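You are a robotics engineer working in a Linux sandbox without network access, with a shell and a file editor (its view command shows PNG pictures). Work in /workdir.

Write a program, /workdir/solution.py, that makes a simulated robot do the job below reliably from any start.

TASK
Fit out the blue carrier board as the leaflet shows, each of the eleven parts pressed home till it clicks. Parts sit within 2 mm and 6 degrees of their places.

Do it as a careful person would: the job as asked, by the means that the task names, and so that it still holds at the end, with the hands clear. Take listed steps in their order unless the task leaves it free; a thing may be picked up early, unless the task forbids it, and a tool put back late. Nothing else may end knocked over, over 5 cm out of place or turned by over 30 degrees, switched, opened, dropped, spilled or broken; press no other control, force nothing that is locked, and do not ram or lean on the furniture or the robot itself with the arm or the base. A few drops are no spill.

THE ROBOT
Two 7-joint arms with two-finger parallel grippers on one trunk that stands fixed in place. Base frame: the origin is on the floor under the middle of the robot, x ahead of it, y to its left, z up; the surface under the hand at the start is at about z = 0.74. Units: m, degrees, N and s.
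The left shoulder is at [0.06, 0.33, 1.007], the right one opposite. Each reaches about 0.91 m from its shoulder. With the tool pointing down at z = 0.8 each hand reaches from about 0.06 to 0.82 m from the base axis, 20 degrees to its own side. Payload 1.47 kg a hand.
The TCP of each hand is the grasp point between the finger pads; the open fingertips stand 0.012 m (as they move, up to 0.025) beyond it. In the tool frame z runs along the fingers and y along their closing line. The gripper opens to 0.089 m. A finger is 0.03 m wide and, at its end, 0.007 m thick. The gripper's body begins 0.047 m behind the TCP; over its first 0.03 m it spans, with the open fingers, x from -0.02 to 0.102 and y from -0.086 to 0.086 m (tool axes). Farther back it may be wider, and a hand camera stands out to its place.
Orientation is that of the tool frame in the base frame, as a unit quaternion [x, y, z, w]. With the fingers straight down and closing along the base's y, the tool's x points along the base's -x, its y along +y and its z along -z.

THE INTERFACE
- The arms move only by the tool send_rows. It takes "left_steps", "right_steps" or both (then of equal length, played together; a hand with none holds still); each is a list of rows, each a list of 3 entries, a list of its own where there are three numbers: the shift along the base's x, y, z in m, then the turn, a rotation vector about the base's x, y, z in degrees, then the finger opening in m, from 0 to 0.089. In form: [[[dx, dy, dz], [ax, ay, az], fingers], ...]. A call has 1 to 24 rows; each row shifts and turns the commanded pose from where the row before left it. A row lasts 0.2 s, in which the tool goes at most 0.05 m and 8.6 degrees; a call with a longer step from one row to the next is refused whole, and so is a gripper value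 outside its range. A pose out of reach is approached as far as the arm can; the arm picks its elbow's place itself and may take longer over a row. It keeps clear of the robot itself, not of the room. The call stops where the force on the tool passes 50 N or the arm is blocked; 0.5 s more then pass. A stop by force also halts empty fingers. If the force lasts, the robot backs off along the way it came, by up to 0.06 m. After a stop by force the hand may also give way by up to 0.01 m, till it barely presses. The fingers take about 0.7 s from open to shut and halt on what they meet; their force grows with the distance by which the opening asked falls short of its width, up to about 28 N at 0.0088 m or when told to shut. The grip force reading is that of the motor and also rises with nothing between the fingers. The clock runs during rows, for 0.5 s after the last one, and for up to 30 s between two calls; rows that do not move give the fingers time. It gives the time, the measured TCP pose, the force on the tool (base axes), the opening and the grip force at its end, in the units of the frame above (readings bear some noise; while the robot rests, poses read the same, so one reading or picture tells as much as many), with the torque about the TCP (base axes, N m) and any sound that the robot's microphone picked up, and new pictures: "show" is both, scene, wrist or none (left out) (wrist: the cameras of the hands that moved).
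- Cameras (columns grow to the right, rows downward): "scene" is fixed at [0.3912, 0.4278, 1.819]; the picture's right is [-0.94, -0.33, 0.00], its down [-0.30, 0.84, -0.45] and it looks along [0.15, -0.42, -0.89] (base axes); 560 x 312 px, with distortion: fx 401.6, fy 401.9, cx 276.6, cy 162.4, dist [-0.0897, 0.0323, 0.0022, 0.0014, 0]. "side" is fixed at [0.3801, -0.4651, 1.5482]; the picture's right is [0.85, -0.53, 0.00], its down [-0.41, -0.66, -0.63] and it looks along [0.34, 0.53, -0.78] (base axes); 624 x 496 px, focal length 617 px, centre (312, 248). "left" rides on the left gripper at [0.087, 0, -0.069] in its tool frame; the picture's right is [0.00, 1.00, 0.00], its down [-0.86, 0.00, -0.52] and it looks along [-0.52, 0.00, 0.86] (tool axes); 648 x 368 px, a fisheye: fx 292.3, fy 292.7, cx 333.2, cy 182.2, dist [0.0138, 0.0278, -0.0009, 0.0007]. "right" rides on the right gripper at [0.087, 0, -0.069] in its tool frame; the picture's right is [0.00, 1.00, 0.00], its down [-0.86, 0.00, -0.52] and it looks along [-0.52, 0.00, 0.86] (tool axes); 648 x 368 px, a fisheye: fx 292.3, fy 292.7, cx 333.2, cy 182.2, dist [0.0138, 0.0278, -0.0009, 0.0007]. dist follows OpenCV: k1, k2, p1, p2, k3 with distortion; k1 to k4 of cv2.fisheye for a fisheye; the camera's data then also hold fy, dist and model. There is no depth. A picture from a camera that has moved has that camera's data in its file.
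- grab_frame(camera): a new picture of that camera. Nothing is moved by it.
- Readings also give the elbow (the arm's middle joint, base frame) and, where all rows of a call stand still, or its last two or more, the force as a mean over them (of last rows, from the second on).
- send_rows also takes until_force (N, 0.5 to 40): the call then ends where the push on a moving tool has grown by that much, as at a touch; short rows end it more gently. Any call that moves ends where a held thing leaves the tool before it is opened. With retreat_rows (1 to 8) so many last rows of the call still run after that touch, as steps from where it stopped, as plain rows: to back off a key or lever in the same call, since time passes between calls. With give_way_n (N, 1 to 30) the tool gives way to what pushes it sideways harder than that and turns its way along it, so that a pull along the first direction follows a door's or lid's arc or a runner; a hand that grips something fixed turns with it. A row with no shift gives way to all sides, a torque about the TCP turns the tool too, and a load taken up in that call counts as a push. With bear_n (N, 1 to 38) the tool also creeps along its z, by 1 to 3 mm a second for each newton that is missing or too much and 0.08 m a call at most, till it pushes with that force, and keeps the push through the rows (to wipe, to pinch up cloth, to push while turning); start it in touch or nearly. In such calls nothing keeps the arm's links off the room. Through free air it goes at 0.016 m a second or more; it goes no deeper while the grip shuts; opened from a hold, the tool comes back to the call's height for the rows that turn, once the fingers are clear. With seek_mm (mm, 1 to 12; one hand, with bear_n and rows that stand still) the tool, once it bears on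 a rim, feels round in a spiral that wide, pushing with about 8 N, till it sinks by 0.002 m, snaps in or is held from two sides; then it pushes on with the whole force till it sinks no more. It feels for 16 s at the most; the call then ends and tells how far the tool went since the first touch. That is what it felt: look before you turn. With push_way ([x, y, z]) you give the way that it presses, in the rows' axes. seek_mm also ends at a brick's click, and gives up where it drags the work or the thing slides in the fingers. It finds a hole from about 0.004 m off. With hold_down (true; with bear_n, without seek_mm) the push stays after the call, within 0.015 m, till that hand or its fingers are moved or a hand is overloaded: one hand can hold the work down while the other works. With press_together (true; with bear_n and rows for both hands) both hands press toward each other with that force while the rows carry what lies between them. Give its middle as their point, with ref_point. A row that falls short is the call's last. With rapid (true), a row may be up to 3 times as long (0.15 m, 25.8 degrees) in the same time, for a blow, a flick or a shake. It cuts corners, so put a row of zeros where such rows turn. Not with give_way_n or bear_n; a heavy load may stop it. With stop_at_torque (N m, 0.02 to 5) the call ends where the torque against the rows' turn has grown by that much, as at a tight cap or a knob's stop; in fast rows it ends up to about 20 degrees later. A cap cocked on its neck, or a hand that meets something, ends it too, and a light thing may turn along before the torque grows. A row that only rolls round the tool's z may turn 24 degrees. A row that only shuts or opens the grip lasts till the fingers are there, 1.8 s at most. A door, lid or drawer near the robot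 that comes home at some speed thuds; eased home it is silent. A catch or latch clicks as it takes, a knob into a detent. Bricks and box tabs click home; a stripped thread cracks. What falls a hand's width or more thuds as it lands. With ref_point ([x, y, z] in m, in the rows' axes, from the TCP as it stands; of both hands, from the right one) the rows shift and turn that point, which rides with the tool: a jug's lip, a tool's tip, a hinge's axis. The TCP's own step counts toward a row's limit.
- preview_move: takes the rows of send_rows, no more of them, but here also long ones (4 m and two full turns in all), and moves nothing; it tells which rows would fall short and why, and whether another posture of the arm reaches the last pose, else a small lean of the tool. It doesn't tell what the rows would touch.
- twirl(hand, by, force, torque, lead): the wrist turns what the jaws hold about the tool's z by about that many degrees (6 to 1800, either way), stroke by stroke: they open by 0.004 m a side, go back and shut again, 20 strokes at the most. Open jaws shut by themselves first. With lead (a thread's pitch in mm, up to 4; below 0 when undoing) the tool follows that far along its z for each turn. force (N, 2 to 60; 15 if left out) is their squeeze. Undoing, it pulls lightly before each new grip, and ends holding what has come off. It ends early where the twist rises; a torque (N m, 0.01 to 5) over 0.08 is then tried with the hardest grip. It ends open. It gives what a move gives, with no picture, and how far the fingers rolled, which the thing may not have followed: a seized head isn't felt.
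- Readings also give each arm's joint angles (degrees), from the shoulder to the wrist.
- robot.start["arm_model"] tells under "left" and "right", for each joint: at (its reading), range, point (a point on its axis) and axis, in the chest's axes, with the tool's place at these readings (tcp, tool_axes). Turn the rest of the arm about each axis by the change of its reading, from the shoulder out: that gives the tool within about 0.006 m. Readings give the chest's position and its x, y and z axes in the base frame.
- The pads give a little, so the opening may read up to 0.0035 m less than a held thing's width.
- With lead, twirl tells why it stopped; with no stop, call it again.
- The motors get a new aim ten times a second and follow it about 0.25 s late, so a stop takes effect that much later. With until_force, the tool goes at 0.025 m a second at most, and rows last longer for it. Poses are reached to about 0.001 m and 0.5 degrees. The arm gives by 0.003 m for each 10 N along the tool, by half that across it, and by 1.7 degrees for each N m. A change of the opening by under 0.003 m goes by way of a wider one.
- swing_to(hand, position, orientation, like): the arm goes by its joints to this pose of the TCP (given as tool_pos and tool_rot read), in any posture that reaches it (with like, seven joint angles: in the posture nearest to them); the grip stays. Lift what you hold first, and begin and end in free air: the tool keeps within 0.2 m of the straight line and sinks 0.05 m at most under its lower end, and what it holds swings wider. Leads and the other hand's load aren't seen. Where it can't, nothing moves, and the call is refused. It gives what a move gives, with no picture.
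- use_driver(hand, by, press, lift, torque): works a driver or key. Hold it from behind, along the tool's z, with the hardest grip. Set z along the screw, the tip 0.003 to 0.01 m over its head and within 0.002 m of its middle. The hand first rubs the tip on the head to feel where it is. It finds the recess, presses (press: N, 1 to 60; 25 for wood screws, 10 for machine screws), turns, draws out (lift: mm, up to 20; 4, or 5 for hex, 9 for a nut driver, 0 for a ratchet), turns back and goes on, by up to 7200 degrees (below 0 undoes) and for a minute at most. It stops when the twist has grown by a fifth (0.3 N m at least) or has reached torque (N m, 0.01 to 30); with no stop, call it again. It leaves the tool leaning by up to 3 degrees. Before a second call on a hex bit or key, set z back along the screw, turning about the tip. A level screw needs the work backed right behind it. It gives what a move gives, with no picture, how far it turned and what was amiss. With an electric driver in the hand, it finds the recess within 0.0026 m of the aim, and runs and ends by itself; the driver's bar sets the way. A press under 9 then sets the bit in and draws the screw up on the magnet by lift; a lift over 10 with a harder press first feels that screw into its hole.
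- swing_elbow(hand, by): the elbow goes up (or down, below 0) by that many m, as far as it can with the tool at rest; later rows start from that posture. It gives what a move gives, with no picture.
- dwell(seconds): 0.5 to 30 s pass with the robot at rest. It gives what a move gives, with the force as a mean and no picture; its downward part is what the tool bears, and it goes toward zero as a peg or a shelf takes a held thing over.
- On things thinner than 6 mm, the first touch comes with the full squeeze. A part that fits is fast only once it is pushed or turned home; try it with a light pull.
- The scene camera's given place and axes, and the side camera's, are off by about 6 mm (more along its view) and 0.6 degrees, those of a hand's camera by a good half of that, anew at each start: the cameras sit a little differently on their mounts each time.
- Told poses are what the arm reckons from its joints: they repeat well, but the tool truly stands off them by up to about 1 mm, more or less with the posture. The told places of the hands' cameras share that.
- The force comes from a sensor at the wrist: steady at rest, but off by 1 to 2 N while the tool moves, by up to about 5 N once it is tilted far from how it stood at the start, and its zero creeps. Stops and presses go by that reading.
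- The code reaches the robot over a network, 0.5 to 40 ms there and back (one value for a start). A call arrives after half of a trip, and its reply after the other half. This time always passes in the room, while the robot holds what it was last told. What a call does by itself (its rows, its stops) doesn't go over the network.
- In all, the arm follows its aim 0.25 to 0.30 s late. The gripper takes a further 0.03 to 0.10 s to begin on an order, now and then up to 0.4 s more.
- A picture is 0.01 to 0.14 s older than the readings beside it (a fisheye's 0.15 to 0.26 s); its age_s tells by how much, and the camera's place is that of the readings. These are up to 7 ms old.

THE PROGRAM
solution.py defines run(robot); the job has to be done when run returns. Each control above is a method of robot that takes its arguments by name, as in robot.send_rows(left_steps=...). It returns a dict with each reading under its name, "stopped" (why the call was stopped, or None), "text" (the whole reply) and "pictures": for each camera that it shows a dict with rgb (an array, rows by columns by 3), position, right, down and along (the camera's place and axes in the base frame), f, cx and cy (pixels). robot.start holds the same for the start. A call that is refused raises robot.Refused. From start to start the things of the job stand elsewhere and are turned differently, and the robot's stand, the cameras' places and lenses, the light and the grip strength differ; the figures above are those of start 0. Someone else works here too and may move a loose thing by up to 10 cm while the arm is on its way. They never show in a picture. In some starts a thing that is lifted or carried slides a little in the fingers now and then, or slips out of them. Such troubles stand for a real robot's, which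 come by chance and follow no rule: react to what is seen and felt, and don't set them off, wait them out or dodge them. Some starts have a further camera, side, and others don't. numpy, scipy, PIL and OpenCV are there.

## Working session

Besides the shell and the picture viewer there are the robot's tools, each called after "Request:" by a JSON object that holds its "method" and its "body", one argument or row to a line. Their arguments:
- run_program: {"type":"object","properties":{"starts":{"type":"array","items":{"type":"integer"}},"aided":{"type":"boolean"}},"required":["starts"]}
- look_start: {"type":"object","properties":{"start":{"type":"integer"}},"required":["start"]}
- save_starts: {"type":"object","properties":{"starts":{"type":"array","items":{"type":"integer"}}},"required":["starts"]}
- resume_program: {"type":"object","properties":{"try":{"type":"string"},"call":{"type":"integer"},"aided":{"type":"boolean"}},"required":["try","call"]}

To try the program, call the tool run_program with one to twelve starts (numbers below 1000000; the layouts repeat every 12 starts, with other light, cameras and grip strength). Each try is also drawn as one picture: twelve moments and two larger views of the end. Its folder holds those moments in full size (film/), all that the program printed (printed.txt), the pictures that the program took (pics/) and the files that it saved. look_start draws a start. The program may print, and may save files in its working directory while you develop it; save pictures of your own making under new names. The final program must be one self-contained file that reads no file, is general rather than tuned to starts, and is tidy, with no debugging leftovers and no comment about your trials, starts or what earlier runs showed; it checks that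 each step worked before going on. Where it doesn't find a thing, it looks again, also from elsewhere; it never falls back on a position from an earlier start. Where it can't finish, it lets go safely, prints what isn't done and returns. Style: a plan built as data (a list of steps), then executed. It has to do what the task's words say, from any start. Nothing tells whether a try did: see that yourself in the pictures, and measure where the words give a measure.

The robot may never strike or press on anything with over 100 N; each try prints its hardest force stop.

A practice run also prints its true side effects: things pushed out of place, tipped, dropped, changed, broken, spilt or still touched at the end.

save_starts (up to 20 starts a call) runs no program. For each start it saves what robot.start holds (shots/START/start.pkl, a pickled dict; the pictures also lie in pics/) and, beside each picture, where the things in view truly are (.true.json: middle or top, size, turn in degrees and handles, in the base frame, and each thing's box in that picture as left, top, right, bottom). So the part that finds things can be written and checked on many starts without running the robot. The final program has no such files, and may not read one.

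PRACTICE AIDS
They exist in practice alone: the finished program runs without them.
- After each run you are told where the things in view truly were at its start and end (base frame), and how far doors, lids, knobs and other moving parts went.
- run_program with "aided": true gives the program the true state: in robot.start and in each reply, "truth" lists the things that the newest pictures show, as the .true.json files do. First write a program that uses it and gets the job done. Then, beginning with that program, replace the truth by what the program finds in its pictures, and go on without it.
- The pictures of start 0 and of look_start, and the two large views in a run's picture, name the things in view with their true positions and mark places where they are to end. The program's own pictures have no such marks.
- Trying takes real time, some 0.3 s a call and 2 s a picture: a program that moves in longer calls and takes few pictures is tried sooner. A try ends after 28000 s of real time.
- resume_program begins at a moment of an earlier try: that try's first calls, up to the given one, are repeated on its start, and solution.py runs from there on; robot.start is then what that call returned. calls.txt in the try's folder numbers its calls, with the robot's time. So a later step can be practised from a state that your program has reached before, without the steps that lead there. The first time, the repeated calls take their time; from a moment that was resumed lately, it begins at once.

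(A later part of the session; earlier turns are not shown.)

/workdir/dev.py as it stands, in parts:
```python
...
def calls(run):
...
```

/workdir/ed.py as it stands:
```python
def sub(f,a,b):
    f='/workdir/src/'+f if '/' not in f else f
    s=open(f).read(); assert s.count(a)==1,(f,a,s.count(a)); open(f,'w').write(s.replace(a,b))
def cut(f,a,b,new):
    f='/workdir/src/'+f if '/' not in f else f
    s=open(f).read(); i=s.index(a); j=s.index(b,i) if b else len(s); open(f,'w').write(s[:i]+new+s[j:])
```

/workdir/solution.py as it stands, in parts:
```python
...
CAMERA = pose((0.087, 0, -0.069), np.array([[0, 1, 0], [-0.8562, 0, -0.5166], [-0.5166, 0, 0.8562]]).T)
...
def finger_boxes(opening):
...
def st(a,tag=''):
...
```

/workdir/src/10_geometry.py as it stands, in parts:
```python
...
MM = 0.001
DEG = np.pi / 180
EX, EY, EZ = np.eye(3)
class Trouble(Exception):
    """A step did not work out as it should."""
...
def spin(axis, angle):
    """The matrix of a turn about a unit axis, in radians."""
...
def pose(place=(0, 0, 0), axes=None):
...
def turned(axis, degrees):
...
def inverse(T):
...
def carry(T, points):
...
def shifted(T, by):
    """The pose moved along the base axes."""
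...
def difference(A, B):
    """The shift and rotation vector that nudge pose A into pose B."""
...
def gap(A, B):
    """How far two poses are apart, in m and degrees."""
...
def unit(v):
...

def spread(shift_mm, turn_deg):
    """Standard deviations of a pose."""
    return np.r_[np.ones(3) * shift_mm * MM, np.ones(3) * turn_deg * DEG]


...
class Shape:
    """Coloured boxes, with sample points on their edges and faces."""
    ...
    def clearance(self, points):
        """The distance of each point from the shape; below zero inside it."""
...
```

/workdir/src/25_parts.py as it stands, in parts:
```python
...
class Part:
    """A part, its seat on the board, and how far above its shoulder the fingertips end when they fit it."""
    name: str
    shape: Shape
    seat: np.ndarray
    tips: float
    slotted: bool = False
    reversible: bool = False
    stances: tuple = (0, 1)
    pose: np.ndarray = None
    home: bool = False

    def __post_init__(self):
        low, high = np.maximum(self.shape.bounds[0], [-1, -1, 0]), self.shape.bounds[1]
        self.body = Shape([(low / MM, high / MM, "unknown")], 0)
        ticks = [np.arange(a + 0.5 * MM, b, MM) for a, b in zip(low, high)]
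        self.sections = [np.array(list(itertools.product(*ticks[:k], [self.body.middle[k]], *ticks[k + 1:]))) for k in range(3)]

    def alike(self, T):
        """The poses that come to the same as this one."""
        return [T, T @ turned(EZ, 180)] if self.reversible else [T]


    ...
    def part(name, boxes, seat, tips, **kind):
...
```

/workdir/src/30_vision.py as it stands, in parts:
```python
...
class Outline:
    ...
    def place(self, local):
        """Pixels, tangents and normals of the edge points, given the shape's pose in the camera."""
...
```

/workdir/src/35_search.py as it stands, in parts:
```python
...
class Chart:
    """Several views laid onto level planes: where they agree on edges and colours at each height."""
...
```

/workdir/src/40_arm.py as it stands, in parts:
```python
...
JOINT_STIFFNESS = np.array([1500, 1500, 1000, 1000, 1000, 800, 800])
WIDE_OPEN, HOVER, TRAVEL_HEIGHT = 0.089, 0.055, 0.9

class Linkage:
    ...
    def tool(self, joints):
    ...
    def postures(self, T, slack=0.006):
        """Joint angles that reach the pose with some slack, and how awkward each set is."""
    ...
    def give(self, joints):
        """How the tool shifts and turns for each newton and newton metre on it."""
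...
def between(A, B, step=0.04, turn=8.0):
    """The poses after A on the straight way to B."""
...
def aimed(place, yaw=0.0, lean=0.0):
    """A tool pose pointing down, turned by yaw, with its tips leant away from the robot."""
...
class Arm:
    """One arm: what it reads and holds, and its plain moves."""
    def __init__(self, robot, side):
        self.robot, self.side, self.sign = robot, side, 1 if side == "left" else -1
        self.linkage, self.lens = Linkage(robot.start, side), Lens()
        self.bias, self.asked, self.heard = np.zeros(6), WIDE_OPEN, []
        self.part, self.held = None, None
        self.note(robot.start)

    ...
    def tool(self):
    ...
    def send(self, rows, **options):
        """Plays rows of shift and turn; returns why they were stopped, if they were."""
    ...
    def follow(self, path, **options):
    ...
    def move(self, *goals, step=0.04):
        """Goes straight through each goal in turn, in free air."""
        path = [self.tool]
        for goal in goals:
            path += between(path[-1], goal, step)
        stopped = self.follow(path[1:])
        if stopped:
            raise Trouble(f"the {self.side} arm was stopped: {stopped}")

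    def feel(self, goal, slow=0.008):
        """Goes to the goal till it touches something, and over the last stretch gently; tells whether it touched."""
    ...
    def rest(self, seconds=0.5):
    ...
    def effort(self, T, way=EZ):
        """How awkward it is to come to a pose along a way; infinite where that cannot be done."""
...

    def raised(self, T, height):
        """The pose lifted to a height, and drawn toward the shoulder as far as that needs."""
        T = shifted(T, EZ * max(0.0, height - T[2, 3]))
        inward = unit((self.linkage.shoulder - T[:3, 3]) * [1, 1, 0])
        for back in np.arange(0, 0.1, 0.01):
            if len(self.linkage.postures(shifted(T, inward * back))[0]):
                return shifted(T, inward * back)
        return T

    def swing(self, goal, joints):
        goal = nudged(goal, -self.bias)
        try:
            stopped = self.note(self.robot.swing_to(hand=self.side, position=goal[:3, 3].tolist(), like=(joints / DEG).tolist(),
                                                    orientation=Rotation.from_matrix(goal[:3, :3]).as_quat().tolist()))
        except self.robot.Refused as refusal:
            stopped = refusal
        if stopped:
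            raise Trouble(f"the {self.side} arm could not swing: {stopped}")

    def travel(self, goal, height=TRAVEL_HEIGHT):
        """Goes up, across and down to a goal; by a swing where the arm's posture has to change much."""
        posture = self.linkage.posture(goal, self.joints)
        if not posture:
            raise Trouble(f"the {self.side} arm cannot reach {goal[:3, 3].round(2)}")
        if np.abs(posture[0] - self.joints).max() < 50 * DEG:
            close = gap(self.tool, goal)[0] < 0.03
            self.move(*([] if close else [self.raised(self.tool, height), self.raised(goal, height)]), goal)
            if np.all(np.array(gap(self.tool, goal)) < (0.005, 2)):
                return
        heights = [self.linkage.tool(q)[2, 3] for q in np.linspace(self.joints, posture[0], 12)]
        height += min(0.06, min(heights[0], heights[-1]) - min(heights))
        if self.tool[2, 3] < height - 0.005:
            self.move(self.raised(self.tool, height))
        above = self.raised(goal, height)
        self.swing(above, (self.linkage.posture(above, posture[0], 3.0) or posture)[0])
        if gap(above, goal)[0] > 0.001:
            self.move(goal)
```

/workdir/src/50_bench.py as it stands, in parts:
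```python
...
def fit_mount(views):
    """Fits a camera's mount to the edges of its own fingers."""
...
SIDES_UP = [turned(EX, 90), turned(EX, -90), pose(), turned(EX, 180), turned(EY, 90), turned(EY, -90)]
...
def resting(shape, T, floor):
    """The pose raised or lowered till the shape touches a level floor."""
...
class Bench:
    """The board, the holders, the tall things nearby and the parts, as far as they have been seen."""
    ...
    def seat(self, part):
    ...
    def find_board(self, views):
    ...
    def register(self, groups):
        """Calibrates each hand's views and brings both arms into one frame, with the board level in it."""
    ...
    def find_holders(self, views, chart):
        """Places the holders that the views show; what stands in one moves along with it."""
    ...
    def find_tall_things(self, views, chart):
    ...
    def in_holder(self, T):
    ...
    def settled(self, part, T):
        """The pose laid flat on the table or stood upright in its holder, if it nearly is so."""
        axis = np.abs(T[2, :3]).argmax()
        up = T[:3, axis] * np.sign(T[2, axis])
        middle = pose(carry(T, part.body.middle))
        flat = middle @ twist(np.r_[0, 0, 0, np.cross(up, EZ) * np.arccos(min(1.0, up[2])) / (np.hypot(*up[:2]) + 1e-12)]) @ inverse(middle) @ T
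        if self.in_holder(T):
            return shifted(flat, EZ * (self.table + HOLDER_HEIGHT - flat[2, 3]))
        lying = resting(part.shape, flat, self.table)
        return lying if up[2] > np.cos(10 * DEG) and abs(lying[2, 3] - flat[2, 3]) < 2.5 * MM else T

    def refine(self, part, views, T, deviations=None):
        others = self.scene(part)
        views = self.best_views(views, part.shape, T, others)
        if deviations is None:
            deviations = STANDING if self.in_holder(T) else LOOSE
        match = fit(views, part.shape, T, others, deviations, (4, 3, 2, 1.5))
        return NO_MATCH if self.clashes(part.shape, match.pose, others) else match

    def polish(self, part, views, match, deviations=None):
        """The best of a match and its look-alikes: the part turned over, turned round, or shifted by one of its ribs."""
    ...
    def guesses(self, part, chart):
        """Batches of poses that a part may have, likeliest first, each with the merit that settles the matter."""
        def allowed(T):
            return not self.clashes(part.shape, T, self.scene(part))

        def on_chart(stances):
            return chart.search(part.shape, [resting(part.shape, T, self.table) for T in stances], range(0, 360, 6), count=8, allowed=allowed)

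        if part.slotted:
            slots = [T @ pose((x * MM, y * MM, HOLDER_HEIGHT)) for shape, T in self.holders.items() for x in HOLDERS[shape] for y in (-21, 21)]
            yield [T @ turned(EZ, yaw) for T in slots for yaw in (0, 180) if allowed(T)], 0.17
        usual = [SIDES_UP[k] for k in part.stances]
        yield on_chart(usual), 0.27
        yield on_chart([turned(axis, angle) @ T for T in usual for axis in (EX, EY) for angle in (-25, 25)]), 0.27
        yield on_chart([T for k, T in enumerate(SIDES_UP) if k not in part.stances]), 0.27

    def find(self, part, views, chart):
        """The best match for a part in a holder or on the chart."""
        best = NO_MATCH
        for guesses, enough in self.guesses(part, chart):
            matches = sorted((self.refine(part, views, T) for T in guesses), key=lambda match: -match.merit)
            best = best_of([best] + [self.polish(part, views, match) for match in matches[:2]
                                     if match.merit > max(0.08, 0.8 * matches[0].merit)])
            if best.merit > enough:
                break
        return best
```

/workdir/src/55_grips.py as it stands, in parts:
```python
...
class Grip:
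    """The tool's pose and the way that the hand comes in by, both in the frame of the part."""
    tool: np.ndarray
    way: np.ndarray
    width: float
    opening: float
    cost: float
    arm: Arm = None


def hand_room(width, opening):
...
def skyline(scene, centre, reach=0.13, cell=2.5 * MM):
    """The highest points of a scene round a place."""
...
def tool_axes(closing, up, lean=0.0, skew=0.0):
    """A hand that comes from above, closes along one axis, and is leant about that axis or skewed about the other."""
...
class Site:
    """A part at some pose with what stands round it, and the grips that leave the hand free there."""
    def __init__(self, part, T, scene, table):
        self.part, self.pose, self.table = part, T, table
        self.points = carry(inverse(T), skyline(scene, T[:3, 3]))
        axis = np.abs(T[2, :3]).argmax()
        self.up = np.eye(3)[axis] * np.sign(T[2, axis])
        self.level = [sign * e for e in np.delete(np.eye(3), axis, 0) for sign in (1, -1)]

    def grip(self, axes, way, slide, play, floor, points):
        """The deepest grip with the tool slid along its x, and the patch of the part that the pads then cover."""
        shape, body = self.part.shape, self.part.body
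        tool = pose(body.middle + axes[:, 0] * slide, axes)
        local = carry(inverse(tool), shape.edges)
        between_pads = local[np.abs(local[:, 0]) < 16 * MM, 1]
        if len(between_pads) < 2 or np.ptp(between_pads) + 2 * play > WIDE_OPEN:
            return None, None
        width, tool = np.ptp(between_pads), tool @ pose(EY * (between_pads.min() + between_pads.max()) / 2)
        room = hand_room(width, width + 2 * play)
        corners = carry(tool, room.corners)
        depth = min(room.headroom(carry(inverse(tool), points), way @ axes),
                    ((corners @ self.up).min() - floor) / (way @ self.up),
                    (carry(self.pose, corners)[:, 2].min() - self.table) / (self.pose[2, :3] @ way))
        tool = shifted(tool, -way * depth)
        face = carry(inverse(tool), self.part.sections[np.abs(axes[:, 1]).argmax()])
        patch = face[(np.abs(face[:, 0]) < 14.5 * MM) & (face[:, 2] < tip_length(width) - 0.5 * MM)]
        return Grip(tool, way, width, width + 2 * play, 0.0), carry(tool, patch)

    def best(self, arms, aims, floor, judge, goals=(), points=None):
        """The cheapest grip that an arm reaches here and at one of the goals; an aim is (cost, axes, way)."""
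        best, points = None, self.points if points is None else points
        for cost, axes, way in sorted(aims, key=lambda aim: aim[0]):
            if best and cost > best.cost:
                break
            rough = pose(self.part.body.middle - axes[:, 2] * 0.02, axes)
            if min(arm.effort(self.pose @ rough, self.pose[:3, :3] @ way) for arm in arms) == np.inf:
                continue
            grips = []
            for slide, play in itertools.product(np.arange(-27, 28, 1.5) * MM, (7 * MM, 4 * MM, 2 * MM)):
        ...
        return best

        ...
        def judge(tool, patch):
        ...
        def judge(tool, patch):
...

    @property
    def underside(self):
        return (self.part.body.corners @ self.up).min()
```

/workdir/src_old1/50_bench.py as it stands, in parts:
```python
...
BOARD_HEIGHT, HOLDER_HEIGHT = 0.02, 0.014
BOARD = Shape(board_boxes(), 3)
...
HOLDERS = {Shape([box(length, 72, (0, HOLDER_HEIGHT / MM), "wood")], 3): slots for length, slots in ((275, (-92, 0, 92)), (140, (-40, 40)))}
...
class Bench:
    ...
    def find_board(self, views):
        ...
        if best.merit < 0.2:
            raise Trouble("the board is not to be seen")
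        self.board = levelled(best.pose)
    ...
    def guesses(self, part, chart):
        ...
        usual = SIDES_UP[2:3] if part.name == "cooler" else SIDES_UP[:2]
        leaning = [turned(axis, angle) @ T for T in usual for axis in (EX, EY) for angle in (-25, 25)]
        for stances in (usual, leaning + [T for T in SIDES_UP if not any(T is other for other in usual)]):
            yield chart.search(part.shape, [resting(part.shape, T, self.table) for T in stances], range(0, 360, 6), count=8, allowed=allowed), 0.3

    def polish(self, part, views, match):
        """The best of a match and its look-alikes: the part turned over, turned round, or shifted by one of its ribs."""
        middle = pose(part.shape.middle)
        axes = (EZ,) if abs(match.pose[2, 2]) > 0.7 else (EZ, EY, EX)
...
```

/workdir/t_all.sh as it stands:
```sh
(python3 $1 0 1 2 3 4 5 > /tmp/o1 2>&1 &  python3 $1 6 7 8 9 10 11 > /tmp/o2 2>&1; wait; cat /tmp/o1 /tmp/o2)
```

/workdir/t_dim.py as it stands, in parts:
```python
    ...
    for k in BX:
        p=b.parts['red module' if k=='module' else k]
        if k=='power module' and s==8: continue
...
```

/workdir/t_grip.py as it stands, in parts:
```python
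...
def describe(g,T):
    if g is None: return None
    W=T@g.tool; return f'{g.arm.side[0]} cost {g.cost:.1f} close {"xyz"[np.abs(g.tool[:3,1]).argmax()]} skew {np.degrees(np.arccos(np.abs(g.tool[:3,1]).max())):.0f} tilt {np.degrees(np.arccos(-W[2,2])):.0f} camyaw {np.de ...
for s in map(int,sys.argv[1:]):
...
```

```bash
cd /workdir && python3 - <<'EOF'
exec(open('/workdir/ed.py').read())
cut('55_grips.py','    def best(self','    @property\n    def underside','''    def best(self, arms, aims, slides, floor, judge, goals=()):
        """The cheapest grip that an arm reaches here and at one of the goals; an aim is (cost, axes, way)."""
        best = None
        for cost, axes, way in sorted(aims, key=lambda aim: aim[0]):
            if best and cost + 0.3 > best.cost:
                break
            rough = self.pose @ pose(self.part.body.middle - axes[:, 2] * 0.02, axes)
            if all(arm.effort(rough, self.pose[:3, :3] @ way) == np.inf for arm in arms):
                continue
            grips = []
            for slide, play in itertools.product(slides, (7 * MM, 4 * MM, 2 * MM)):
                grip, patch = self.grip(axes, way, slide, play, floor)
                if len(patch) >= 12:
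                    grip.cost = cost + judge(patch.mean(0) - self.part.body.middle) + 2 * MM / play + 30 / len(patch) + 5 * abs(slide)
                    grips.append(grip)
            if grips:
                grip = min(grips, key=lambda g: g.cost)
                efforts = [arm.effort(self.pose @ grip.tool, self.pose[:3, :3] @ way)
                           + min((arm.effort(goal @ grip.tool) for goal in goals), default=0.0) for arm in arms]
                grip.cost, grip.arm = grip.cost + 0.5 * min(efforts), arms[int(np.argmin(efforts))]
                if grip.cost < (best.cost if best else np.inf):
                    best = grip
        return best

    def fitting_grip(self, arms, seat, scene):
        """A grip from above on the part's flat faces, by which it can be pressed into its seat."""
        if self.pose[2, 2] < 0.9:
            return None
        self.points = np.r_[self.points, carry(inverse(seat), skyline(scene, seat[:3, 3]))]
        aims = [((lean / 20) ** 2, tool_axes(closing, EZ, lean), EZ) for closing in self.level
                for lean in range(-32, 33, 8) if self.size @ np.abs(closing) < self.size[:2].min() + 2 * MM]
        return self.best(arms, aims, np.arange(-9, 10, 3) * MM, self.part.tips, lambda off: 100 * np.hypot(*off[:2]), self.part.alike(seat))

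    def giving_grip(self, arms):
        """A square grip on a part that lies, with the camera toward its contacts and its top left for the other hand."""
        if self.up[2]:
            return None
        closing = np.cross(self.up, EZ)
        wide = self.size @ np.abs(closing) > 40 * MM
        slides = np.arange(-12, 19, 3) * MM if wide else self.part.body.middle[2] - self.part.tips + np.array([17, 18]) * MM
        return self.best(arms, [(0.0, tool_axes(closing, self.up), self.up)], slides, self.underside, lambda off: 60 * abs(off[2] + 3 * MM))

    def any_grip(self, arms, leans=(0, 15, -15, 30, -30, 45, -45)):
        """A grip that serves to move the part to a better place."""
        aims = [((lean / 30) ** 2 + (skew / 15) ** 2 + 0.7 * abs(closing[2]), axes, -axes[:, 2])
                for closing in self.level for lean in leans for skew in (0, 12, -12, 24, -24)
                for axes in [tool_axes(closing, self.up, lean, skew)]]
        return self.best(arms, aims, np.arange(-27, 28, 3) * MM, self.underside, lambda off: 60 * np.linalg.norm(np.cross(off, self.up)))

''')
sub('55_grips.py','def grip(self, axes, way, slide, play, floor, points):','def grip(self, axes, way, slide, play, floor):')
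sub('55_grips.py','carry(inverse(tool), points), way @ axes','carry(inverse(tool), self.points), way @ axes')
sub('55_grips.py','return None, None','return None, []')
cut('55_grips.py','\n    @property\n    def underside',None,'\n\n')
sub('55_grips.py','''for sign in (1, -1)]

''','''for sign in (1, -1)]
        self.size, self.underside = np.ptp(part.body.bounds, axis=0), (part.body.corners @ self.up).min()

''')
EOF
sed -i 's/np.arccos(-W\[2,2\])/np.arccos(min(1,-W[2,2]))/; s/ or s==8//' t_grip.py; time bash t_all.sh t_grip.py
```

```text
0 relay          ANY l cost 0.6 close x skew 0 tilt 0 camyaw 62 w 23/37 tcp [ 0.  25.6 19. ] 0.3
0 power module   ANY r cost 1.9 close x skew 0 tilt 30 camyaw -116 w 42/56 tcp [ 0.  23.2 11.6] 0.2
2 blue fuse      ANY l cost 4.7 close x skew 0 tilt 32 camyaw -92 w 19/33 tcp [  0.  -27.   -2.5] 7.0
3 power module   ANY l cost 1.5 close z skew 0 tilt 15 camyaw 141 w 37/51 tcp [ 3.1 22.3 11.5] 0.3
4 relay          ANY l cost 0.7 close x skew 0 tilt 15 camyaw 159 w 23/37 tcp [ 0.  21.8 12.6] 0.2
4 red fuse       ANY l cost 1.9 close x skew 0 tilt 15 camyaw 153 w 19/27 tcp [  0.  -26.6  12.8] 0.9
5 power module   ANY l cost 0.4 close x skew 0 tilt 28 camyaw -90 w 42/56 tcp [  0.  -21.1  15. ] 0.3
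5 blue fuse      ANY r cost 1.5 close x skew 0 tilt 15 camyaw 151 w 19/33 tcp [  0.  -26.6   5.3] 0.7
6 relay          ANY l cost 0.8 close x skew 0 tilt 15 camyaw 32 w 23/37 tcp [ 0.  21.8 10.2] 0.2
7 power module   ANY l cost 0.8 close x skew 0 tilt 15 camyaw 154 w 42/56 tcp [ 0.  21.8 17.9] 0.1
7 blue fuse      ANY r cost 1.5 close x skew 0 tilt 15 camyaw -120 w 19/33 tcp [  0.  -26.6   9.7] 0.4
7 red fuse       ANY r cost 2.9 close z skew 0 tilt 0 camyaw -37 w 22/26 tcp [15.  23.4  4.1] 3.2
8 relay              l cost 2.9 close x skew 0 tilt 0 camyaw 129 w 23/27 tcp [ 0.  30.6 -4. ] 0.0
9 red fuse       ANY r cost 0.8 close x skew 0 tilt 0 camyaw -110 w 19/33 tcp [ 0.  23.4  7.5] 0.2
10 red fuse       ANY r cost 1.7 close x skew 0 tilt 0 camyaw -128 w 19/33 tcp [ 0.  23.4 22.5] 1.3
11 power module   ANY l cost 2.1 close x skew 12 tilt 38 camyaw -89 w 45/59 tcp [  0.8 -26.3  23.7] 1.7
11 blue fuse      ANY r cost 2.3 close z skew 0 tilt 15 camyaw -148 w 22/36 tcp [ -0.9 -26.6   4.1] 0.7
real	0m20.838s
user	0m35.655s
sys	0m1.334s
```

```bash
cd /workdir && python3 - <<'EOF'
exec(open('/workdir/ed.py').read())
sub('10_geometry.py','''def spread(''','''def aligned(T, pivot, direction):
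    """The pose turned about a point of its own till its nearest axis lies along a direction."""
    parts = direction @ T[:3, :3]
    axis = np.abs(parts).argmax()
    normal = np.cross(T[:3, axis] * np.sign(parts[axis]), direction)
    R = spin(unit(normal), np.arcsin(np.linalg.norm(normal))) @ T[:3, :3]
    return pose(carry(T, pivot) - R @ pivot, R)


def spread(''')
cut('50_bench.py','        axis = np.abs(T[2, :3]).argmax()\n        up = T','    def refine','''        flat = aligned(T, part.body.middle, EZ)
        if self.in_holder(T):
            return shifted(flat, EZ * (self.table + HOLDER_HEIGHT - flat[2, 3]))
        lying = resting(part.shape, flat, self.table)
        return lying if gap(T, flat)[1] < 10 and abs(lying[2, 3] - flat[2, 3]) < 2.5 * MM else T

''')
cut('50_bench.py','        def on_chart(stances):','        if part.slotted','''        def on_chart(stances, floor):
            return chart.search(part.shape, [resting(part.shape, T, floor) for T in stances], range(0, 360, 6), count=8, allowed=allowed)

''')
cut('50_bench.py','        yield on_chart(usual), 0.27','    def find(self','''        leaning = [turned(axis, angle) @ T for T in usual for axis in (EX, EY) for angle in (-25, 25)]
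        unusual = [T for k, T in enumerate(SIDES_UP) if k not in part.stances]
        for height, stances in ((0, usual), (0, leaning), (0, unusual), (BOARD_HEIGHT, usual + leaning + unusual),
                                (HOLDER_HEIGHT, usual), (BOARD_HEIGHT + 0.009, usual)):
            yield on_chart(stances, self.table + height), 0.27

''')
sub('40_arm.py','WIDE_OPEN, HOVER, TRAVEL_HEIGHT = 0.089, 0.055, 0.9','WIDE_OPEN, HOVER, CLEAR_HEIGHT = 0.089, 0.055, TABLE_HEIGHT + 0.095')
sub('40_arm.py','self.part, self.held = None, None','self.part, self.held, self.grip = None, None, None')
cut('40_arm.py','    def raised(self','    def swing(','''    def hand(self, step=0):
        return Shape(finger_boxes(self.opening) + PALM, step)

    def lowest(self, poses):
        """The lowest point of the hand and of what it holds, over some poses."""
        corners = self.hand().corners
        if self.part:
            corners = np.r_[corners, carry(self.held, self.part.shape.corners)]
        return min(carry(T, corners)[:, 2].min() for T in poses)

    def raised(self, T, extra=0.0):
        """The pose lifted clear of the bench, and drawn toward the shoulder as far as that needs."""
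        T = shifted(T, EZ * max(0.0, CLEAR_HEIGHT + extra - self.lowest([T])))
        inward = unit((self.linkage.shoulder - T[:3, 3]) * [1, 1, 0])
        for back in np.arange(0, 0.1, 0.01):
            if len(self.linkage.postures(shifted(T, inward * back))[0]):
                return shifted(T, inward * back)
        return T

''')
cut('40_arm.py','    def travel(self',None,'''    def travel(self, goal):
        """Goes up, across and down to a goal; by a swing where the arm's posture has to change much."""
        posture = self.linkage.posture(goal, self.joints)
        if not posture:
            raise Trouble(f"the {self.side} arm cannot reach {goal[:3, 3].round(2)}")
        if np.abs(posture[0] - self.joints).max() < 60 * DEG:
            close = np.all(np.array(gap(self.tool, goal)) < (0.02, 10))
            self.move(*([] if close else [self.raised(self.tool), self.raised(goal)]), goal)
            if np.all(np.array(gap(self.tool, goal)) < (0.005, 2)):
                return
        for extra in (0.01, 0.04, 0.08, 0.12):
            tops = [self.raised(T, extra) for T in (self.tool, goal)]
            ends = [shifted(T, EX * min(0.0, 0.66 - T[0, 3])) for T in tops]
            joints = [(self.linkage.posture(T, near, 3.0) or [near])[0] for T, near in zip(ends, (self.joints, posture[0]))]
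            if self.lowest(map(self.linkage.tool, np.linspace(*joints, 12))) > CLEAR_HEIGHT:
                break
        self.move(tops[0], ends[0])
        self.swing(ends[1], joints[1])
        self.move(tops[1], goal)


''')
sub('40_arm.py','''            path += between(path[-1], goal, step)
''','''            if np.any(np.array(gap(path[-1], goal)) > (0.2 * MM, 0.2)):
                path += between(path[-1], goal, step)
''')
sub('55_grips.py','''    arm: Arm = None
''','''    arm: Arm = None
    purpose: str = None
''')
sub('55_grips.py','def best(self, arms, aims,','def best(self, purpose, arms, aims,')
sub('55_grips.py','grip.cost, grip.arm = grip.cost + 0.5 * min(efforts), arms[int(np.argmin(efforts))]','grip.cost, grip.arm, grip.purpose = grip.cost + 0.5 * min(efforts), arms[int(np.argmin(efforts))], purpose')
sub('55_grips.py','self.best(arms, aims, np.arange(-9','self.best("press_home", arms, aims, np.arange(-9')
sub('55_grips.py','self.best(arms, [(0.0','self.best("hand_over", arms, [(0.0')
sub('55_grips.py','self.best(arms, aims, np.arange(-27','self.best("put_down", arms, aims, np.arange(-27')
EOF
cat > src/60_job.py <<'EOF'
# ---------------------------------------------------------------- the job

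PLAN = [
    ("survey",),
    ("bring_out", "cooler"), ("bring_out", "relay"), ("bring_out", "power module"), ("bring_out", "blue fuse"), ("bring_out", "red fuse"),
    ("fit", "red module"), ("fit", "yellow module"), ("fit", "green module"), ("fit", "orange module"),
    ("fit", "cooler"),
    ("fit", "radio"), ("fit", "clock"),
    ("fit", "relay"), ("fit", "power module"),
    ("fit", "blue fuse"), ("fit", "red fuse"),
]

# Camera places from the board's middle (ahead, toward the arm's own side), with the hand's yaw and lean.
TOUR = [(-0.22, 0.13, 0, 0), (0.04, 0.14, 0, 5), (-0.02, 0.03, 90, 0), (0.14, 0.06, 180, 20), (-0.07, 0.19, 270, 0)]
CAMERA_HEIGHT = TABLE_HEIGHT + 0.205
MEETING = np.array([0.40, 0.0, TABLE_HEIGHT + 0.16])
IN_HAND = spread((1.5, 0.2, 1.5), (0.5, 3, 0.5))
AIMS_OFF = np.array([(0, 0, 0), (0, 0, 0), (0, 1, 0), (0, -1, 0), (1.5, 0, 0), (-1.5, 0, 0)]) * MM


class Job:
    def __init__(self, robot):
        self.arms = [Arm(robot, side) for side in ("left", "right")]
        self.bench = Bench()
        self.survey_views = []

    def other(self, arm):
        return self.arms[arm is self.arms[0]]

    def park(self, arm):
        if arm.sign * arm.tool[1, 3] > 0.33 and arm.tool[2, 3] > TABLE_HEIGHT + 0.2:
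            return
        poses = [aimed((0.33, arm.sign * 0.36, TABLE_HEIGHT + 0.24), yaw) for yaw in range(0, 360, 30)]
        arm.travel(min(poses, key=lambda T: (arm.linkage.posture(T, arm.joints, 0.5) or (None, np.inf))[1]))

    def look(self, arm):
        view, other = arm.look(), self.other(arm)
        view.others = [(other.hand(), other.tool)]
        return view

    # ------------------------------------------------------------ finding things

    def tour(self, arm, centre, stops):
        """Views from those of the stops that the arm reaches."""
        self.park(self.other(arm))
        arm.asked, views = WIDE_OPEN, []
        for ahead, aside, yaw, lean in stops:
            T = aimed((0, 0, 0), arm.sign * yaw, lean)
            T = shifted(T, np.r_[centre[:2] + [ahead, arm.sign * aside], CAMERA_HEIGHT] - (T @ CAMERA)[:3, 3])
            if arm.linkage.posture(T, arm.joints):
                arm.travel(T)
                views.append(self.look(arm))
        return views

    def survey(self):
        """Finds the board, calibrates both cameras on it, and takes stock of the rest."""
        bench, groups = self.bench, []
        for arm in self.arms:
            views = []
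            for centre in ((0.6, 0), (0.7, 0), (0.6, -0.2)):
                views += self.tour(arm, np.array(centre), [(-0.24, 0.1, 0, 0), (-0.1, 0.02, 0, 0)][:1 + (bench.board is None)])
                fit_mount(views)
                if bench.board is not None or bench.find_board(views):
                    break
            else:
                raise Trouble("the board is not to be seen")
            groups.append(views + self.tour(arm, bench.board[:3, 3], TOUR))
        bench.register(groups)
        self.survey_views = views = groups[0] + groups[1]
        chart = Chart(views, [(BOARD, bench.board)], bench.board[:3, 3], 0.56, 2.5 * MM)
        bench.find_holders(views, chart)
        bench.find_tall_things(views, chart)
        self.take_stock(views, bench.parts.values(), bench.board[:3, 3] - EX * 0.03, 0.33)

    def take_stock(self, views, parts, centre, half):
        chart = Chart(views, self.bench.scene(), centre, half, 1.25 * MM)
        for part in parts:
            match = self.bench.find(part, views, chart)
            part.pose = self.bench.settled(part, match.pose) if match.merit > 0.17 else None
            print(f"{part.name}: {match.merit:.2f}", None if part.pose is None else part.pose[:3, 3].round(4))

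    def search(self, part):
        """Looks for a part round the place where it was last, then all over the bench, and then from other places."""
        bench = self.bench
        if part.last is not None:
            arm = self.arms[int(part.last[1] < bench.board[1, 3])]
            ring = [(-0.1 * np.cos(yaw * DEG), -0.1 * np.sin(yaw * DEG), yaw, 15 * (part.last[0] > 0.65)) for yaw in (0, 90, 180, 270)]
            self.take_stock(self.tour(arm, part.last, ring), [part], part.last, 0.15)
        for shift in (0.0, -0.06):
            if part.pose is not None:
                return
            centre = bench.board[:3, 3] + EX * shift
            views = [view for arm in self.arms for view in self.tour(arm, centre, TOUR)]
            bench.find_holders(views, Chart(views, [(BOARD, bench.board)], centre, 0.56, 2.5 * MM))
            self.take_stock(views, [part], centre - EX * 0.03, 0.4)
        if part.pose is None:
            raise Trouble(f"the {part.name} is not to be seen")

    # ------------------------------------------------------------ taking and moving parts

    def route(self, part, scene, arms):
        """The grip by which a part goes to its seat, directly or by way of the other hand; or None."""
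        site = Site(part, part.pose, scene, self.bench.table)
        return site.fitting_grip(arms, self.bench.seat(part), scene) or site.giving_grip(arms)

    def any_grip(self, part, scene, arms):
        return Site(part, part.pose, scene, self.bench.table).any_grip(arms)

    def grasp(self, part, choose, deviations=None):
        """Closes a hand on a part by the grip that choose(arms) gives, after a look at it from just above."""
        bench, grip = self.bench, choose(self.arms)
        for _ in range(3):
            if not grip:
                raise Trouble(f"there is no room to grip the {part.name}")
            arm = grip.arm
            if not self.other(arm).part:
                self.park(self.other(arm))
            arm.asked = grip.opening
            arm.travel(part.pose @ shifted(grip.tool, grip.way * HOVER))
            views = [self.look(arm)]
            match = bench.refine(part, views, part.pose, deviations)
            if deviations is None and match.merit:
                match = bench.polish(part, views, match)
            print(f"  seen from above: {match.edges:.2f} {match.colour:.2f}", match.merit and (difference(part.pose, match.pose) / spread(1, 1)).round(1))
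            if match.merit < 0.15:
                raise Trouble(f"the {part.name} is not where it was")
            part.pose = bench.settled(part, match.pose)
            grip = choose([arm]) or choose(self.arms)
            if grip and grip.arm is arm and gap(arm.tool, part.pose @ grip.tool)[1] < 12:
                break
        else:
            raise Trouble(f"the {part.name} looks different each time")
        goal, way = part.pose @ grip.tool, part.pose[:3, :3] @ grip.way
        arm.asked = grip.opening
        arm.move(shifted(goal, way * HOVER), shifted(goal, way * 0.04))
        arm.feel(shifted(goal, way * 0.015), 0.0) or arm.feel(goal)
        print(f"  {arm.side} grip {grip.purpose} {grip.cost:.1f}", (difference(goal, arm.tool) / spread(1, 1)).round(1))
        if gap(arm.tool, goal)[0] > 2.5 * MM:
            raise Trouble(f"the fingers did not get down to the {part.name}")
        arm.fingers(0.0)
        print(f"  width {grip.width / MM:.1f} {arm.opening / MM:.1f}", arm.force.round(1))
        if not 0.7 * grip.width - 1 * MM < arm.opening < grip.width + 2.5 * MM:
            arm.fingers(grip.opening)
            raise Trouble(f"the fingers did not close on the {part.name}")
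        held = aligned(inverse(arm.tool) @ part.pose, part.body.middle, EY)
        arm.part, arm.grip, arm.held = part, grip, shifted(held, -EY * carry(held, part.body.middle)[1])
        grip.width, part.pose = arm.opening, None
        return arm, way

    def take(self, part):
        scene = self.bench.scene(part)
        arm, way = self.grasp(part, lambda arms: self.route(part, scene, arms) or self.any_grip(part, scene, arms))
        arm.move(shifted(arm.tool, way * 0.012), step=0.006)
        arm.move(shifted(arm.tool, way * 0.04))

    def release(self, arm, way):
        part, arm.part = arm.part, None
        part.pose = arm.tool @ arm.held
        arm.fingers(arm.grip.opening)
        arm.move(shifted(arm.tool, way * HOVER))

    def free_places(self):
        """Places in front of the board with nothing near them, the roomiest first."""
        bench = self.bench
        places = np.array([np.r_[bench.board[0, 3] - ahead, y, bench.table] for ahead in (0.17, 0.19, 0.21) for y in np.arange(-0.2, 0.21, 0.02)])
        room = np.min([shape.clearance(carry(inverse(T), places)) for shape, T in bench.scene()], 0)
        return places[np.argsort(np.abs(places[:, 1]) * 0.1 - room.clip(0, 0.06))]

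    def put_down(self, arm):
        """Lays the held part on a free place, turned so that it is easy to take from there."""
        part, bench = arm.part, self.bench
        flat = pose(axes=aligned(arm.tool @ arm.held, part.body.middle, EZ)[:3, :3])
        for place in self.free_places()[:6]:
            poses = [turned(EZ, yaw) @ flat for yaw in range(0, 360, 30)]
            poses = [resting(part.shape, shifted(T, place - carry(T, part.body.middle)), bench.table) for T in poses]
            costs = [(arm.linkage.posture(T @ inverse(arm.held), arm.joints) or (None, np.inf))[1] for T in poses]
            for k in np.argsort(costs)[:6]:
                part.pose = poses[k]
                onward, part.pose = self.route(part, bench.scene(part), self.arms), None
                if onward and costs[k] < np.inf:
                    goal = poses[k] @ inverse(arm.held)
                    arm.travel(shifted(goal, EZ * 0.02))
                    arm.feel(shifted(goal, -EZ * 0.002), 0.012)
                    self.release(arm, -arm.tool[:3, 2])
                    part.pose = poses[k]
                    return
        raise Trouble(f"there is no good place for the {part.name}")

    # ------------------------------------------------------------ from hand to hand

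    @staticmethod
    def sideways(arm, back=0.0):
        """The hand level at the meeting place, pointing at the other side, with its camera below."""
        return pose(MEETING + EY * arm.sign * (0.025 + back), np.column_stack([-EZ, -arm.sign * EX, -arm.sign * EY]))

    def hand_over(self, giver):
        """Turns a part that was lying upright, and passes it to the other hand, which takes it from above."""
        part, taker, bench = giver.part, self.other(giver), self.bench
        self.park(taker)
        giver.travel(self.sideways(giver))
        view = self.look(giver)
        match = fit([view], part.shape, view.tool @ giver.held, bench.scene(), spread((0.3, 2, 2), (6, 0.5, 0.5)))
        print(f"  in the giving hand: {match.edges:.2f} {match.colour:.2f}", (difference(view.tool @ giver.held, match.pose) / spread(1, 1)).round(1))
        part.pose, scene = match.pose, bench.scene(part) + [(giver.hand(2), giver.tool)]
        self.grasp(part, lambda arms: Site(part, part.pose, scene, bench.table).fitting_grip([taker], bench.seat(part), scene), spread(1, 1.5))
        giver.part = None
        giver.fingers(min(WIDE_OPEN, giver.opening + 0.03))
        self.measure(taker)

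    def measure(self, arm):
        """Measures how a part sits in the hand at the meeting place; the other hand's camera sees it face on."""
        helper, part = self.other(arm), arm.part
        helper.move(self.sideways(helper, 0.05))
        view = helper.look()
        fingers = Shape(finger_boxes(arm.opening), 1.5)
        hand = fit([view], fingers, arm.tool, [(part.shape, arm.tool @ arm.held)], spread(1, 0.1))
        match = fit([view], part.shape, hand.pose @ arm.held, [(fingers, hand.pose)] + self.bench.scene(), spread((2, 0.2, 2), (0.5, 4, 0.5)), (8, 5, 3, 2, 1.5))
        print(f"  face on: fingers {hand.edges:.2f}", (difference(arm.tool, hand.pose) / spread(1, 1)).round(1),
              f"part {match.edges:.2f} {match.colour:.2f}", (difference(hand.pose @ arm.held, match.pose) / spread(1, 1)).round(1))
        if match.merit > 0.15:
            arm.held = inverse(hand.pose) @ match.pose
        helper.move(self.sideways(helper, 0.14))
        self.park(helper)

    def inspect(self, arm):
        helper, part = self.other(arm), arm.part
        upright = pose(MEETING + EZ * 0.005, np.diag(np.r_[np.ones(2) * np.sign((arm.tool @ arm.held)[0, 0]), 1]))
        arm.travel(upright @ inverse(arm.held))
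        helper.asked = 0.05
        helper.travel(self.sideways(helper, 0.16))
        self.measure(arm)

    # ------------------------------------------------------------ pressing home

    def aim(self, arm):
        """Holds the part just over its seat and looks; gives the seat, and how the part seems to sit in the hand."""
        part, bench = arm.part, self.bench
        seats = part.alike(bench.seat(part))
        seat = min(seats, key=lambda T: (arm.linkage.posture(T @ inverse(arm.held), arm.joints) or (None, np.inf))[1])
        arm.travel(shifted(seat, EZ * 0.018) @ inverse(arm.held))
        view = self.look(arm)
        in_hand = view.tool @ arm.held
        board = fit([view], BOARD, bench.board, bench.scene()[1:] + [(part.shape, in_hand)], spread((1, 1, 0.4), (0.1, 0.1, 0.2)), (4, 3, 2, 1.5))
        match = fit([view], part.shape, in_hand, bench.scene(), IN_HAND)
        print(f"  aim: board {board.edges:.2f}", (difference(bench.board, board.pose) / spread(1, 1)).round(1),
              f"part {match.edges:.2f} {match.colour:.2f}", (difference(in_hand, match.pose) / spread(1, 1)).round(1))
        if board.edges < 0.25:
            raise Trouble("the board is not where it was")
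        return board.pose @ inverse(bench.board) @ seat, gap(in_hand, match.pose)

    def press(self, arm, seat):
        """Lowers the held part into its seat and presses, a few newtons at a time; tells whether it clicked."""
        goal, pins = seat @ inverse(arm.held), max(2 * MM, -arm.part.shape.bounds[0, 2])
        arm.move(shifted(goal, EZ * (pins + 0.006)), step=0.003)
        arm.move(shifted(goal, EZ * (pins + 0.003)), step=0.002)
        arm.rest()
        unloaded, arm.heard = arm.force, []
        arm.follow(between(arm.tool, shifted(goal, -EZ * 0.002), 0.001), until_force=3.0)
        clicked = False
        for _ in range(14):
            load, short = arm.force - unloaded, (arm.tool - goal)[2, 3]
            print("    ", load.round(1), (difference(goal, arm.tool) / spread(1, 1)).round(1), arm.heard, round(arm.opening / MM, 1))
            clicked = any("snap" in sound or "click" in sound for sound in arm.heard)
            if clicked or load[2] > 36 or (load[2] > 5 and short > pins + 0.5 * MM):
                break
            self.push(arm, seat, np.r_[0.5 * load[:2], -4.0])
        self.push(arm, seat, (arm.force - unloaded - EZ).clip([-9, -9, 0], None))
        return clicked

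    @staticmethod
    def push(arm, seat, force):
        """Shifts the arm's aim by as much as it gives under a force at the seat, so that the tool stays where it is."""
        step = arm.linkage.give(arm.joints) @ np.r_[force, np.cross(seat[:3, 3] - arm.tool[:3, 3], force)]
        step[:3] += force * np.array([0.15, 0.15, 0.3]) * MM
        arm.send([step / 2, step / 2, np.zeros(6)])

    def press_home(self, arm):
        part = arm.part
        for attempt, off in enumerate(AIMS_OFF):
            seat, slid = self.aim(arm)
            if attempt == 1 or slid[0] > 1.5 * MM or slid[1] > 3:
                self.inspect(arm)
                seat, _ = self.aim(arm)
            if self.press(arm, shifted(seat, off)):
                self.release(arm, EZ)
                part.pose, part.home = seat, True
                match = fit([self.look(arm)], part.shape, seat, self.bench.scene(part), spread((0.3, 0.3, 2), (1, 2, 0.5)))
                print(f"  seated: {match.edges:.2f} {match.colour:.2f}", (difference(seat, match.pose) / spread(1, 1)).round(1))
                return
            arm.move(shifted(arm.tool, EZ * 0.015), step=0.005)
        raise Trouble(f"the {part.name} does not go home")

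    # ------------------------------------------------------------ the steps of the plan

    def recover(self, part):
        """Draws both hands back after trouble, and forgets where the part is unless one of them still has it."""
        for arm in self.arms:
            arm.rest()
            if arm.part and arm.opening < arm.grip.width - 2.5 * MM:
                part.last, arm.part = arm.tool[:3, 3], None
            if arm.lowest([arm.tool]) < CLEAR_HEIGHT:
                arm.follow(between(arm.tool, shifted(arm.tool, -arm.tool[:3, 2] * 0.04), 0.01))
        if part.pose is not None:
            part.last, part.pose = part.pose[:3, 3], None

    def work_on(self, part, done, take):
        """Does the next thing that a part needs till done() holds, and begins afresh after trouble."""
        troubles = 0
        while not done():
            holder = next((arm for arm in self.arms if arm.part is part), None)
            try:
                if holder:
                    getattr(self, holder.grip.purpose)(holder)
                elif part.pose is None:
                    self.search(part)
                else:
                    take(part)
            except Trouble as trouble:
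                print(f"{trouble}")
                troubles += 1
                if troubles > 3:
                    raise
                self.recover(part)

    def bring_out(self, name):
        """Moves a part to the front now if the parts fitted before it would be in the way later."""
        part, bench = self.bench.parts[name], self.bench
        if part.pose is None:
            return
        earlier = list(itertools.takewhile(lambda p: p is not part, bench.parts.values()))
        gone = [p.shape for p in earlier]
        later = [thing for thing in bench.scene(part) if thing[0] not in gone] + [(p.shape, bench.seat(p)) for p in earlier]
        if self.route(part, later, self.arms):
            return
        now, then = (self.any_grip(part, scene, self.arms) for scene in (bench.scene(part), later))
        if now and (not then or now.cost < then.cost - 0.2):
            def fetch(_):
                scene = bench.scene(part)
                arm, way = self.grasp(part, lambda arms: self.any_grip(part, scene, arms))
                arm.move(shifted(arm.tool, way * 0.05), step=0.015)
            self.work_on(part, lambda: part.pose is not None and part.pose[0, 3] < bench.board[0, 3], fetch)

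    def fit(self, name):
        part = self.bench.parts[name]
        self.work_on(part, lambda: part.home, self.take)


def run(robot):
    job = Job(robot)
    try:
        for step, *what in PLAN:
            print(step, *what)
            getattr(job, step)(*what)
    except Trouble as trouble:
        print(f"Not finished: {trouble}. Still to fit:", ", ".join(p.name for p in job.bench.parts.values() if not p.home))
    for arm in job.arms:
        job.park(arm)
EOF
python3 - <<'EOF'
exec(open('/workdir/ed.py').read())
sub('25_parts.py','''    home: bool''','''    last: np.ndarray = None
    home: bool''')
EOF
cat > dev_tail.py <<'EOF'


# ======================= development hooks
import pickle as _pickle, time as _time, base64 as _b64, zlib as _zlib
np.set_printoptions(precision=4, suppress=True, linewidth=170)
class Recorder:
    def __init__(s, robot):
        s._r = robot; s.start = robot.start; s.Refused = robot.Refused; s.n = 0; s.t = 0
        s._f = open('calls.pkl', 'wb'); _pickle.dump(('start', {}, robot.start), s._f)
    def __getattr__(s, name):
        def call(**kw):
            try: out = getattr(s._r, name)(**kw)
            except s.Refused as e:
                _pickle.dump((name, kw, str(e)), s._f); print('REFUSED', name, e); raise
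            s.n += 1; s.t = out.get('t', s.t)
            _pickle.dump((name, kw, out), s._f); s._f.flush()
            extra = [l for l in out['text'].split('\n') if not l.startswith(('t:', 'left_', 'right_', 'chest', 'taken', 'left joints', 'right joints', '[{', 'stopped in row', 'heard: snap')) and l]
            if extra: print(f'   #{s.n} {name}:', ' | '.join(extra)[:330])
            return out
        return call
def job_state(job):
    b = job.bench
    return dict(table=b.table, board=b.board, holders=[b.holders.get(h) for h in HOLDERS], tall=[(s is LEAFLET, T) for s, T in b.tall],
                parts={k: (p.pose, p.last, p.home) for k, p in b.parts.items()}, arms=[(a.lens.mount, a.lens.frame, a.bias, a.asked) for a in job.arms],
                extra={k: getattr(b, k) for k in ('bare',) if hasattr(b, k)})
def set_state(job, st):
    b = job.bench; b.table, b.board = st['table'], st['board']; b.holders = {h: T for h, T in zip(HOLDERS, st['holders']) if T is not None}
    b.tall = [(LEAFLET if l else CASE, T) for l, T in st['tall']]
    for k, v in st['parts'].items(): b.parts[k].pose, b.parts[k].last, b.parts[k].home = v
    for a, v in zip(job.arms, st['arms']): a.lens.mount, a.lens.frame, a.bias, a.asked = v
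    for k, v in st.get('extra', {}).items(): setattr(b, k, v)
RESUME = None
_run, _Job = run, Job
class Job(_Job):
    def __init__(self, robot):
        super().__init__(robot); self._rec = robot; self._t0 = _time.time(); self._states = {}
        if RESUME: set_state(self, _pickle.loads(_zlib.decompress(_b64.b64decode(RESUME))))
        for step in {s[0] for s in PLAN}: setattr(self, step, self._wrap(step, getattr(self, step)))
    def _wrap(self, step, f):
        def g(*a):
            print(f'  [call {self._rec.n} t {self._rec.t:.0f} real {_time.time() - self._t0:.0f}]')
            if self.bench.board is not None:
                self._states[(step, *a)] = (self._rec.n, job_state(self)); _pickle.dump(self._states, open('states.pkl', 'wb'))
            return f(*a)
        return g
def run(robot):
    _run(Recorder(robot))
EOF
cat > resume.py <<'EOF'
"""resume.py RUN step name [nsteps]: builds solution.py that carries on from that step; prints the call number"""
import sys,pickle,base64,zlib,glob,os
d=glob.glob(f'/workdir/runs/{sys.argv[1]}*')[0]; st=pickle.load(open(d+'/states.pkl','rb')); key=tuple(a for a in sys.argv[2:4] if a)
n,s=st[key]; count=int(sys.argv[4]) if len(sys.argv)>4 else 99
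open('/tmp/res.py','w').write(f'RESUME={base64.b64encode(zlib.compress(pickle.dumps(s))).decode()!r}\nPLAN=PLAN[PLAN.index({key!r}):][:{count}]\n'+(open(sys.argv[5]).read() if len(sys.argv)>5 else ''))
os.system('/workdir/build.sh dev_tail.py /tmp/res.py'); print(os.path.basename(d),'call',n)
EOF
./build.sh dev_tail.py
```

```text
1593 solution.py
```

Request:
{"method": "run_program", "body": {
  "starts": [8],
  "aided": true
}}

```text
start 8: the program crashed; ended at 118 s after 70 calls; force stops 0; side effects: cb node0 is still touched; picture: runs/013_start8/film.png
truly, at the start (base frame, m): red node module middle [0.717, 0.103, 0.77], turned -90.0 degrees; yellow node module middle [0.622, 0.145, 0.77], turned -90.0 degrees; green node module middle [0.717, 0.145, 0.77], turned -90.0 degrees; orange node module middle [0.622, 0.103, 0.77], turned -90.0 degrees; clock card middle [0.637, -0.192, 0.765], turned -98.0 degrees; purple radio stick middle [0.631, -0.233, 0.767], turned -98.0 degrees; power module middle [0.416, 0.126, 0.746], turned -17.0 degrees; grey relay middle [0.437, 0.025, 0.748], turned 132.0 degrees; red fuse middle [0.411, -0.141, 0.743], turned 59.0 degrees; blue fuse middle [0.387, -0.084, 0.743], turned -14.0 degrees; copper chip cooler middle [0.383, 0.049, 0.749], turned -21.0 degrees; yellow deck middle [0.527, -0.33, 0.757], turned -93.0 degrees; card holder middle [0.594, -0.207, 0.747], turned -98.0 degrees; yellow patch lead middle [0.53, 0.233, 0.743]; red patch lead middle [0.529, 0.317, 0.743]; yellow patch plug middle [0.621, 0.254, 0.746], turned -90.0 degrees
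truly, at the end (base frame, m): red node module middle [0.4, -0.002, 0.924], turned -90.0 degrees; yellow node module middle [0.622, 0.145, 0.77], turned -90.0 degrees; green node module middle [0.717, 0.145, 0.77], turned -90.0 degrees; orange node module middle [0.622, 0.103, 0.77], turned -90.0 degrees; clock card middle [0.637, -0.192, 0.765], turned -98.0 degrees; purple radio stick middle [0.631, -0.233, 0.767], turned -98.0 degrees; power module middle [0.416, 0.126, 0.746], turned -17.0 degrees; grey relay middle [0.437, 0.025, 0.748], turned 132.0 degrees; red fuse middle [0.411, -0.141, 0.743], turned 59.0 degrees; blue fuse middle [0.387, -0.084, 0.743], turned -14.0 degrees; copper chip cooler middle [0.383, 0.049, 0.749], turned -21.0 degrees; yellow deck middle [0.527, -0.33, 0.757], turned -93.0 degrees; module holder middle [0.624, 0.124, 0.747], turned -90.0 degrees; green deck middle [0.527, -0.482, 0.757], turned -92.0 degrees; yellow patch lead middle [0.53, 0.233, 0.743]; card holder middle [0.594, -0.207, 0.747], turned -98.0 degrees
llow module: 0.45 [0.6218 0.1463 0.7534]
green module: 0.49 [0.7167 0.1465 0.7534]
orange module: 0.50 [0.6218 0.1043 0.7534]
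cooler: 0.27 [0.3817 0.049  0.7394]
radio: 0.26 [ 0.6309 -0.2322  0.7534]
clock: 0.27 [ 0.6369 -0.1905  0.7534]
relay: 0.40 [0.4425 0.0189 0.7472]
power module: 0.41 [0.4199 0.1158 0.7459]
blue fuse: 0.38 [ 0.3832 -0.0826  0.7424]
red fuse: 0.38 [ 0.4089 -0.1436  0.7424]
bring_out cooler
  [call 55 t 66 real 123]
bring_out relay
  [call 55 t 66 real 124]
bring_out power module
  [call 55 t 66 real 124]
bring_out blue fuse
  [call 55 t 66 real 124]
bring_out red fuse
  [call 55 t 66 real 124]
fit red module
  [call 55 t 66 real 124]
  seen from above: 0.77 0.87 [-0.2 -0.2  0.   0.4 -0.1  0.2]
  left grip press_home 0.4 [ 0.5 -0.1  0.2  0.1  0.1  0.2]
  width 8.0 8.4 [ 0.   0.  -0.2]
  aim: board 0.61 [-0.1  0.1 -0.  -0.  -0.  -0. ] part 0.44 0.34 [ 0.1  0.1  2.8 -0.1  2.8 -0.3]
Traceback (most recent call last):
  File "solution.py", line 1593, in run
    _run(Recorder(robot))
    ~~~~^^^^^^^^^^^^^^^^^
  File "solution.py", line 1542, in run
    getattr(job, step)(*what)
    ~~~~~~~~~~~~~~~~~~^^^^^^^
  File "solution.py", line 1590, in g
    return f(*a)
  File "solution.py", line 1534, in fit
    self.work_on(part, lambda: part.home, self.take)
    ~~~~~~~~~~~~^^^^^^^^^^^^^^^^^^^^^^^^^^^^^^^^^^^^
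  File "solution.py", line 1502, in work_on
    getattr(self, holder.grip.purpose)(holder)
    ~~~~~~~~~~~~~~~~~~~~~~~~~~~~~~~~~~^^^^^^^^
  File "solution.py", line 1471, in press_home
    self.inspect(arm)
    ~~~~~~~~~~~~^^^^^
  File "solution.py", line 1419, in inspect
    helper.travel(self.sideways(helper, 0.16))
    ~~~~~~~~~~~~~^^^^^^^^^^^^^^^^^^^^^^^^^^^^^
  File "solution.py", line 875, in travel
    self.swing(ends[1], joints[1])
    ~~~~~~~~~~^^^^^^^^^^^^^^^^^^^^
  File "solution.py", line 852, in swing
    orientation=Rotation.from_matrix(goal[:3, :3]).as_quat().tolist()))
                ~~~~~~~~~~~~~~~~~~~~^^^^^^^^^^^^^^
  File "scipy/spatial/transform/_rotation.pyx", line 1143, in scipy.spatial.transform._rotation.Rotation.from_matrix
ValueError: Non-positive determinant (left-handed or null coordinate frame) in rotation matrix 0: [[-0.0024  1.      0.0011]
 [-0.0017 -0.0011  1.    ]
 [-1.     -0.0024 -0.0017]].
```

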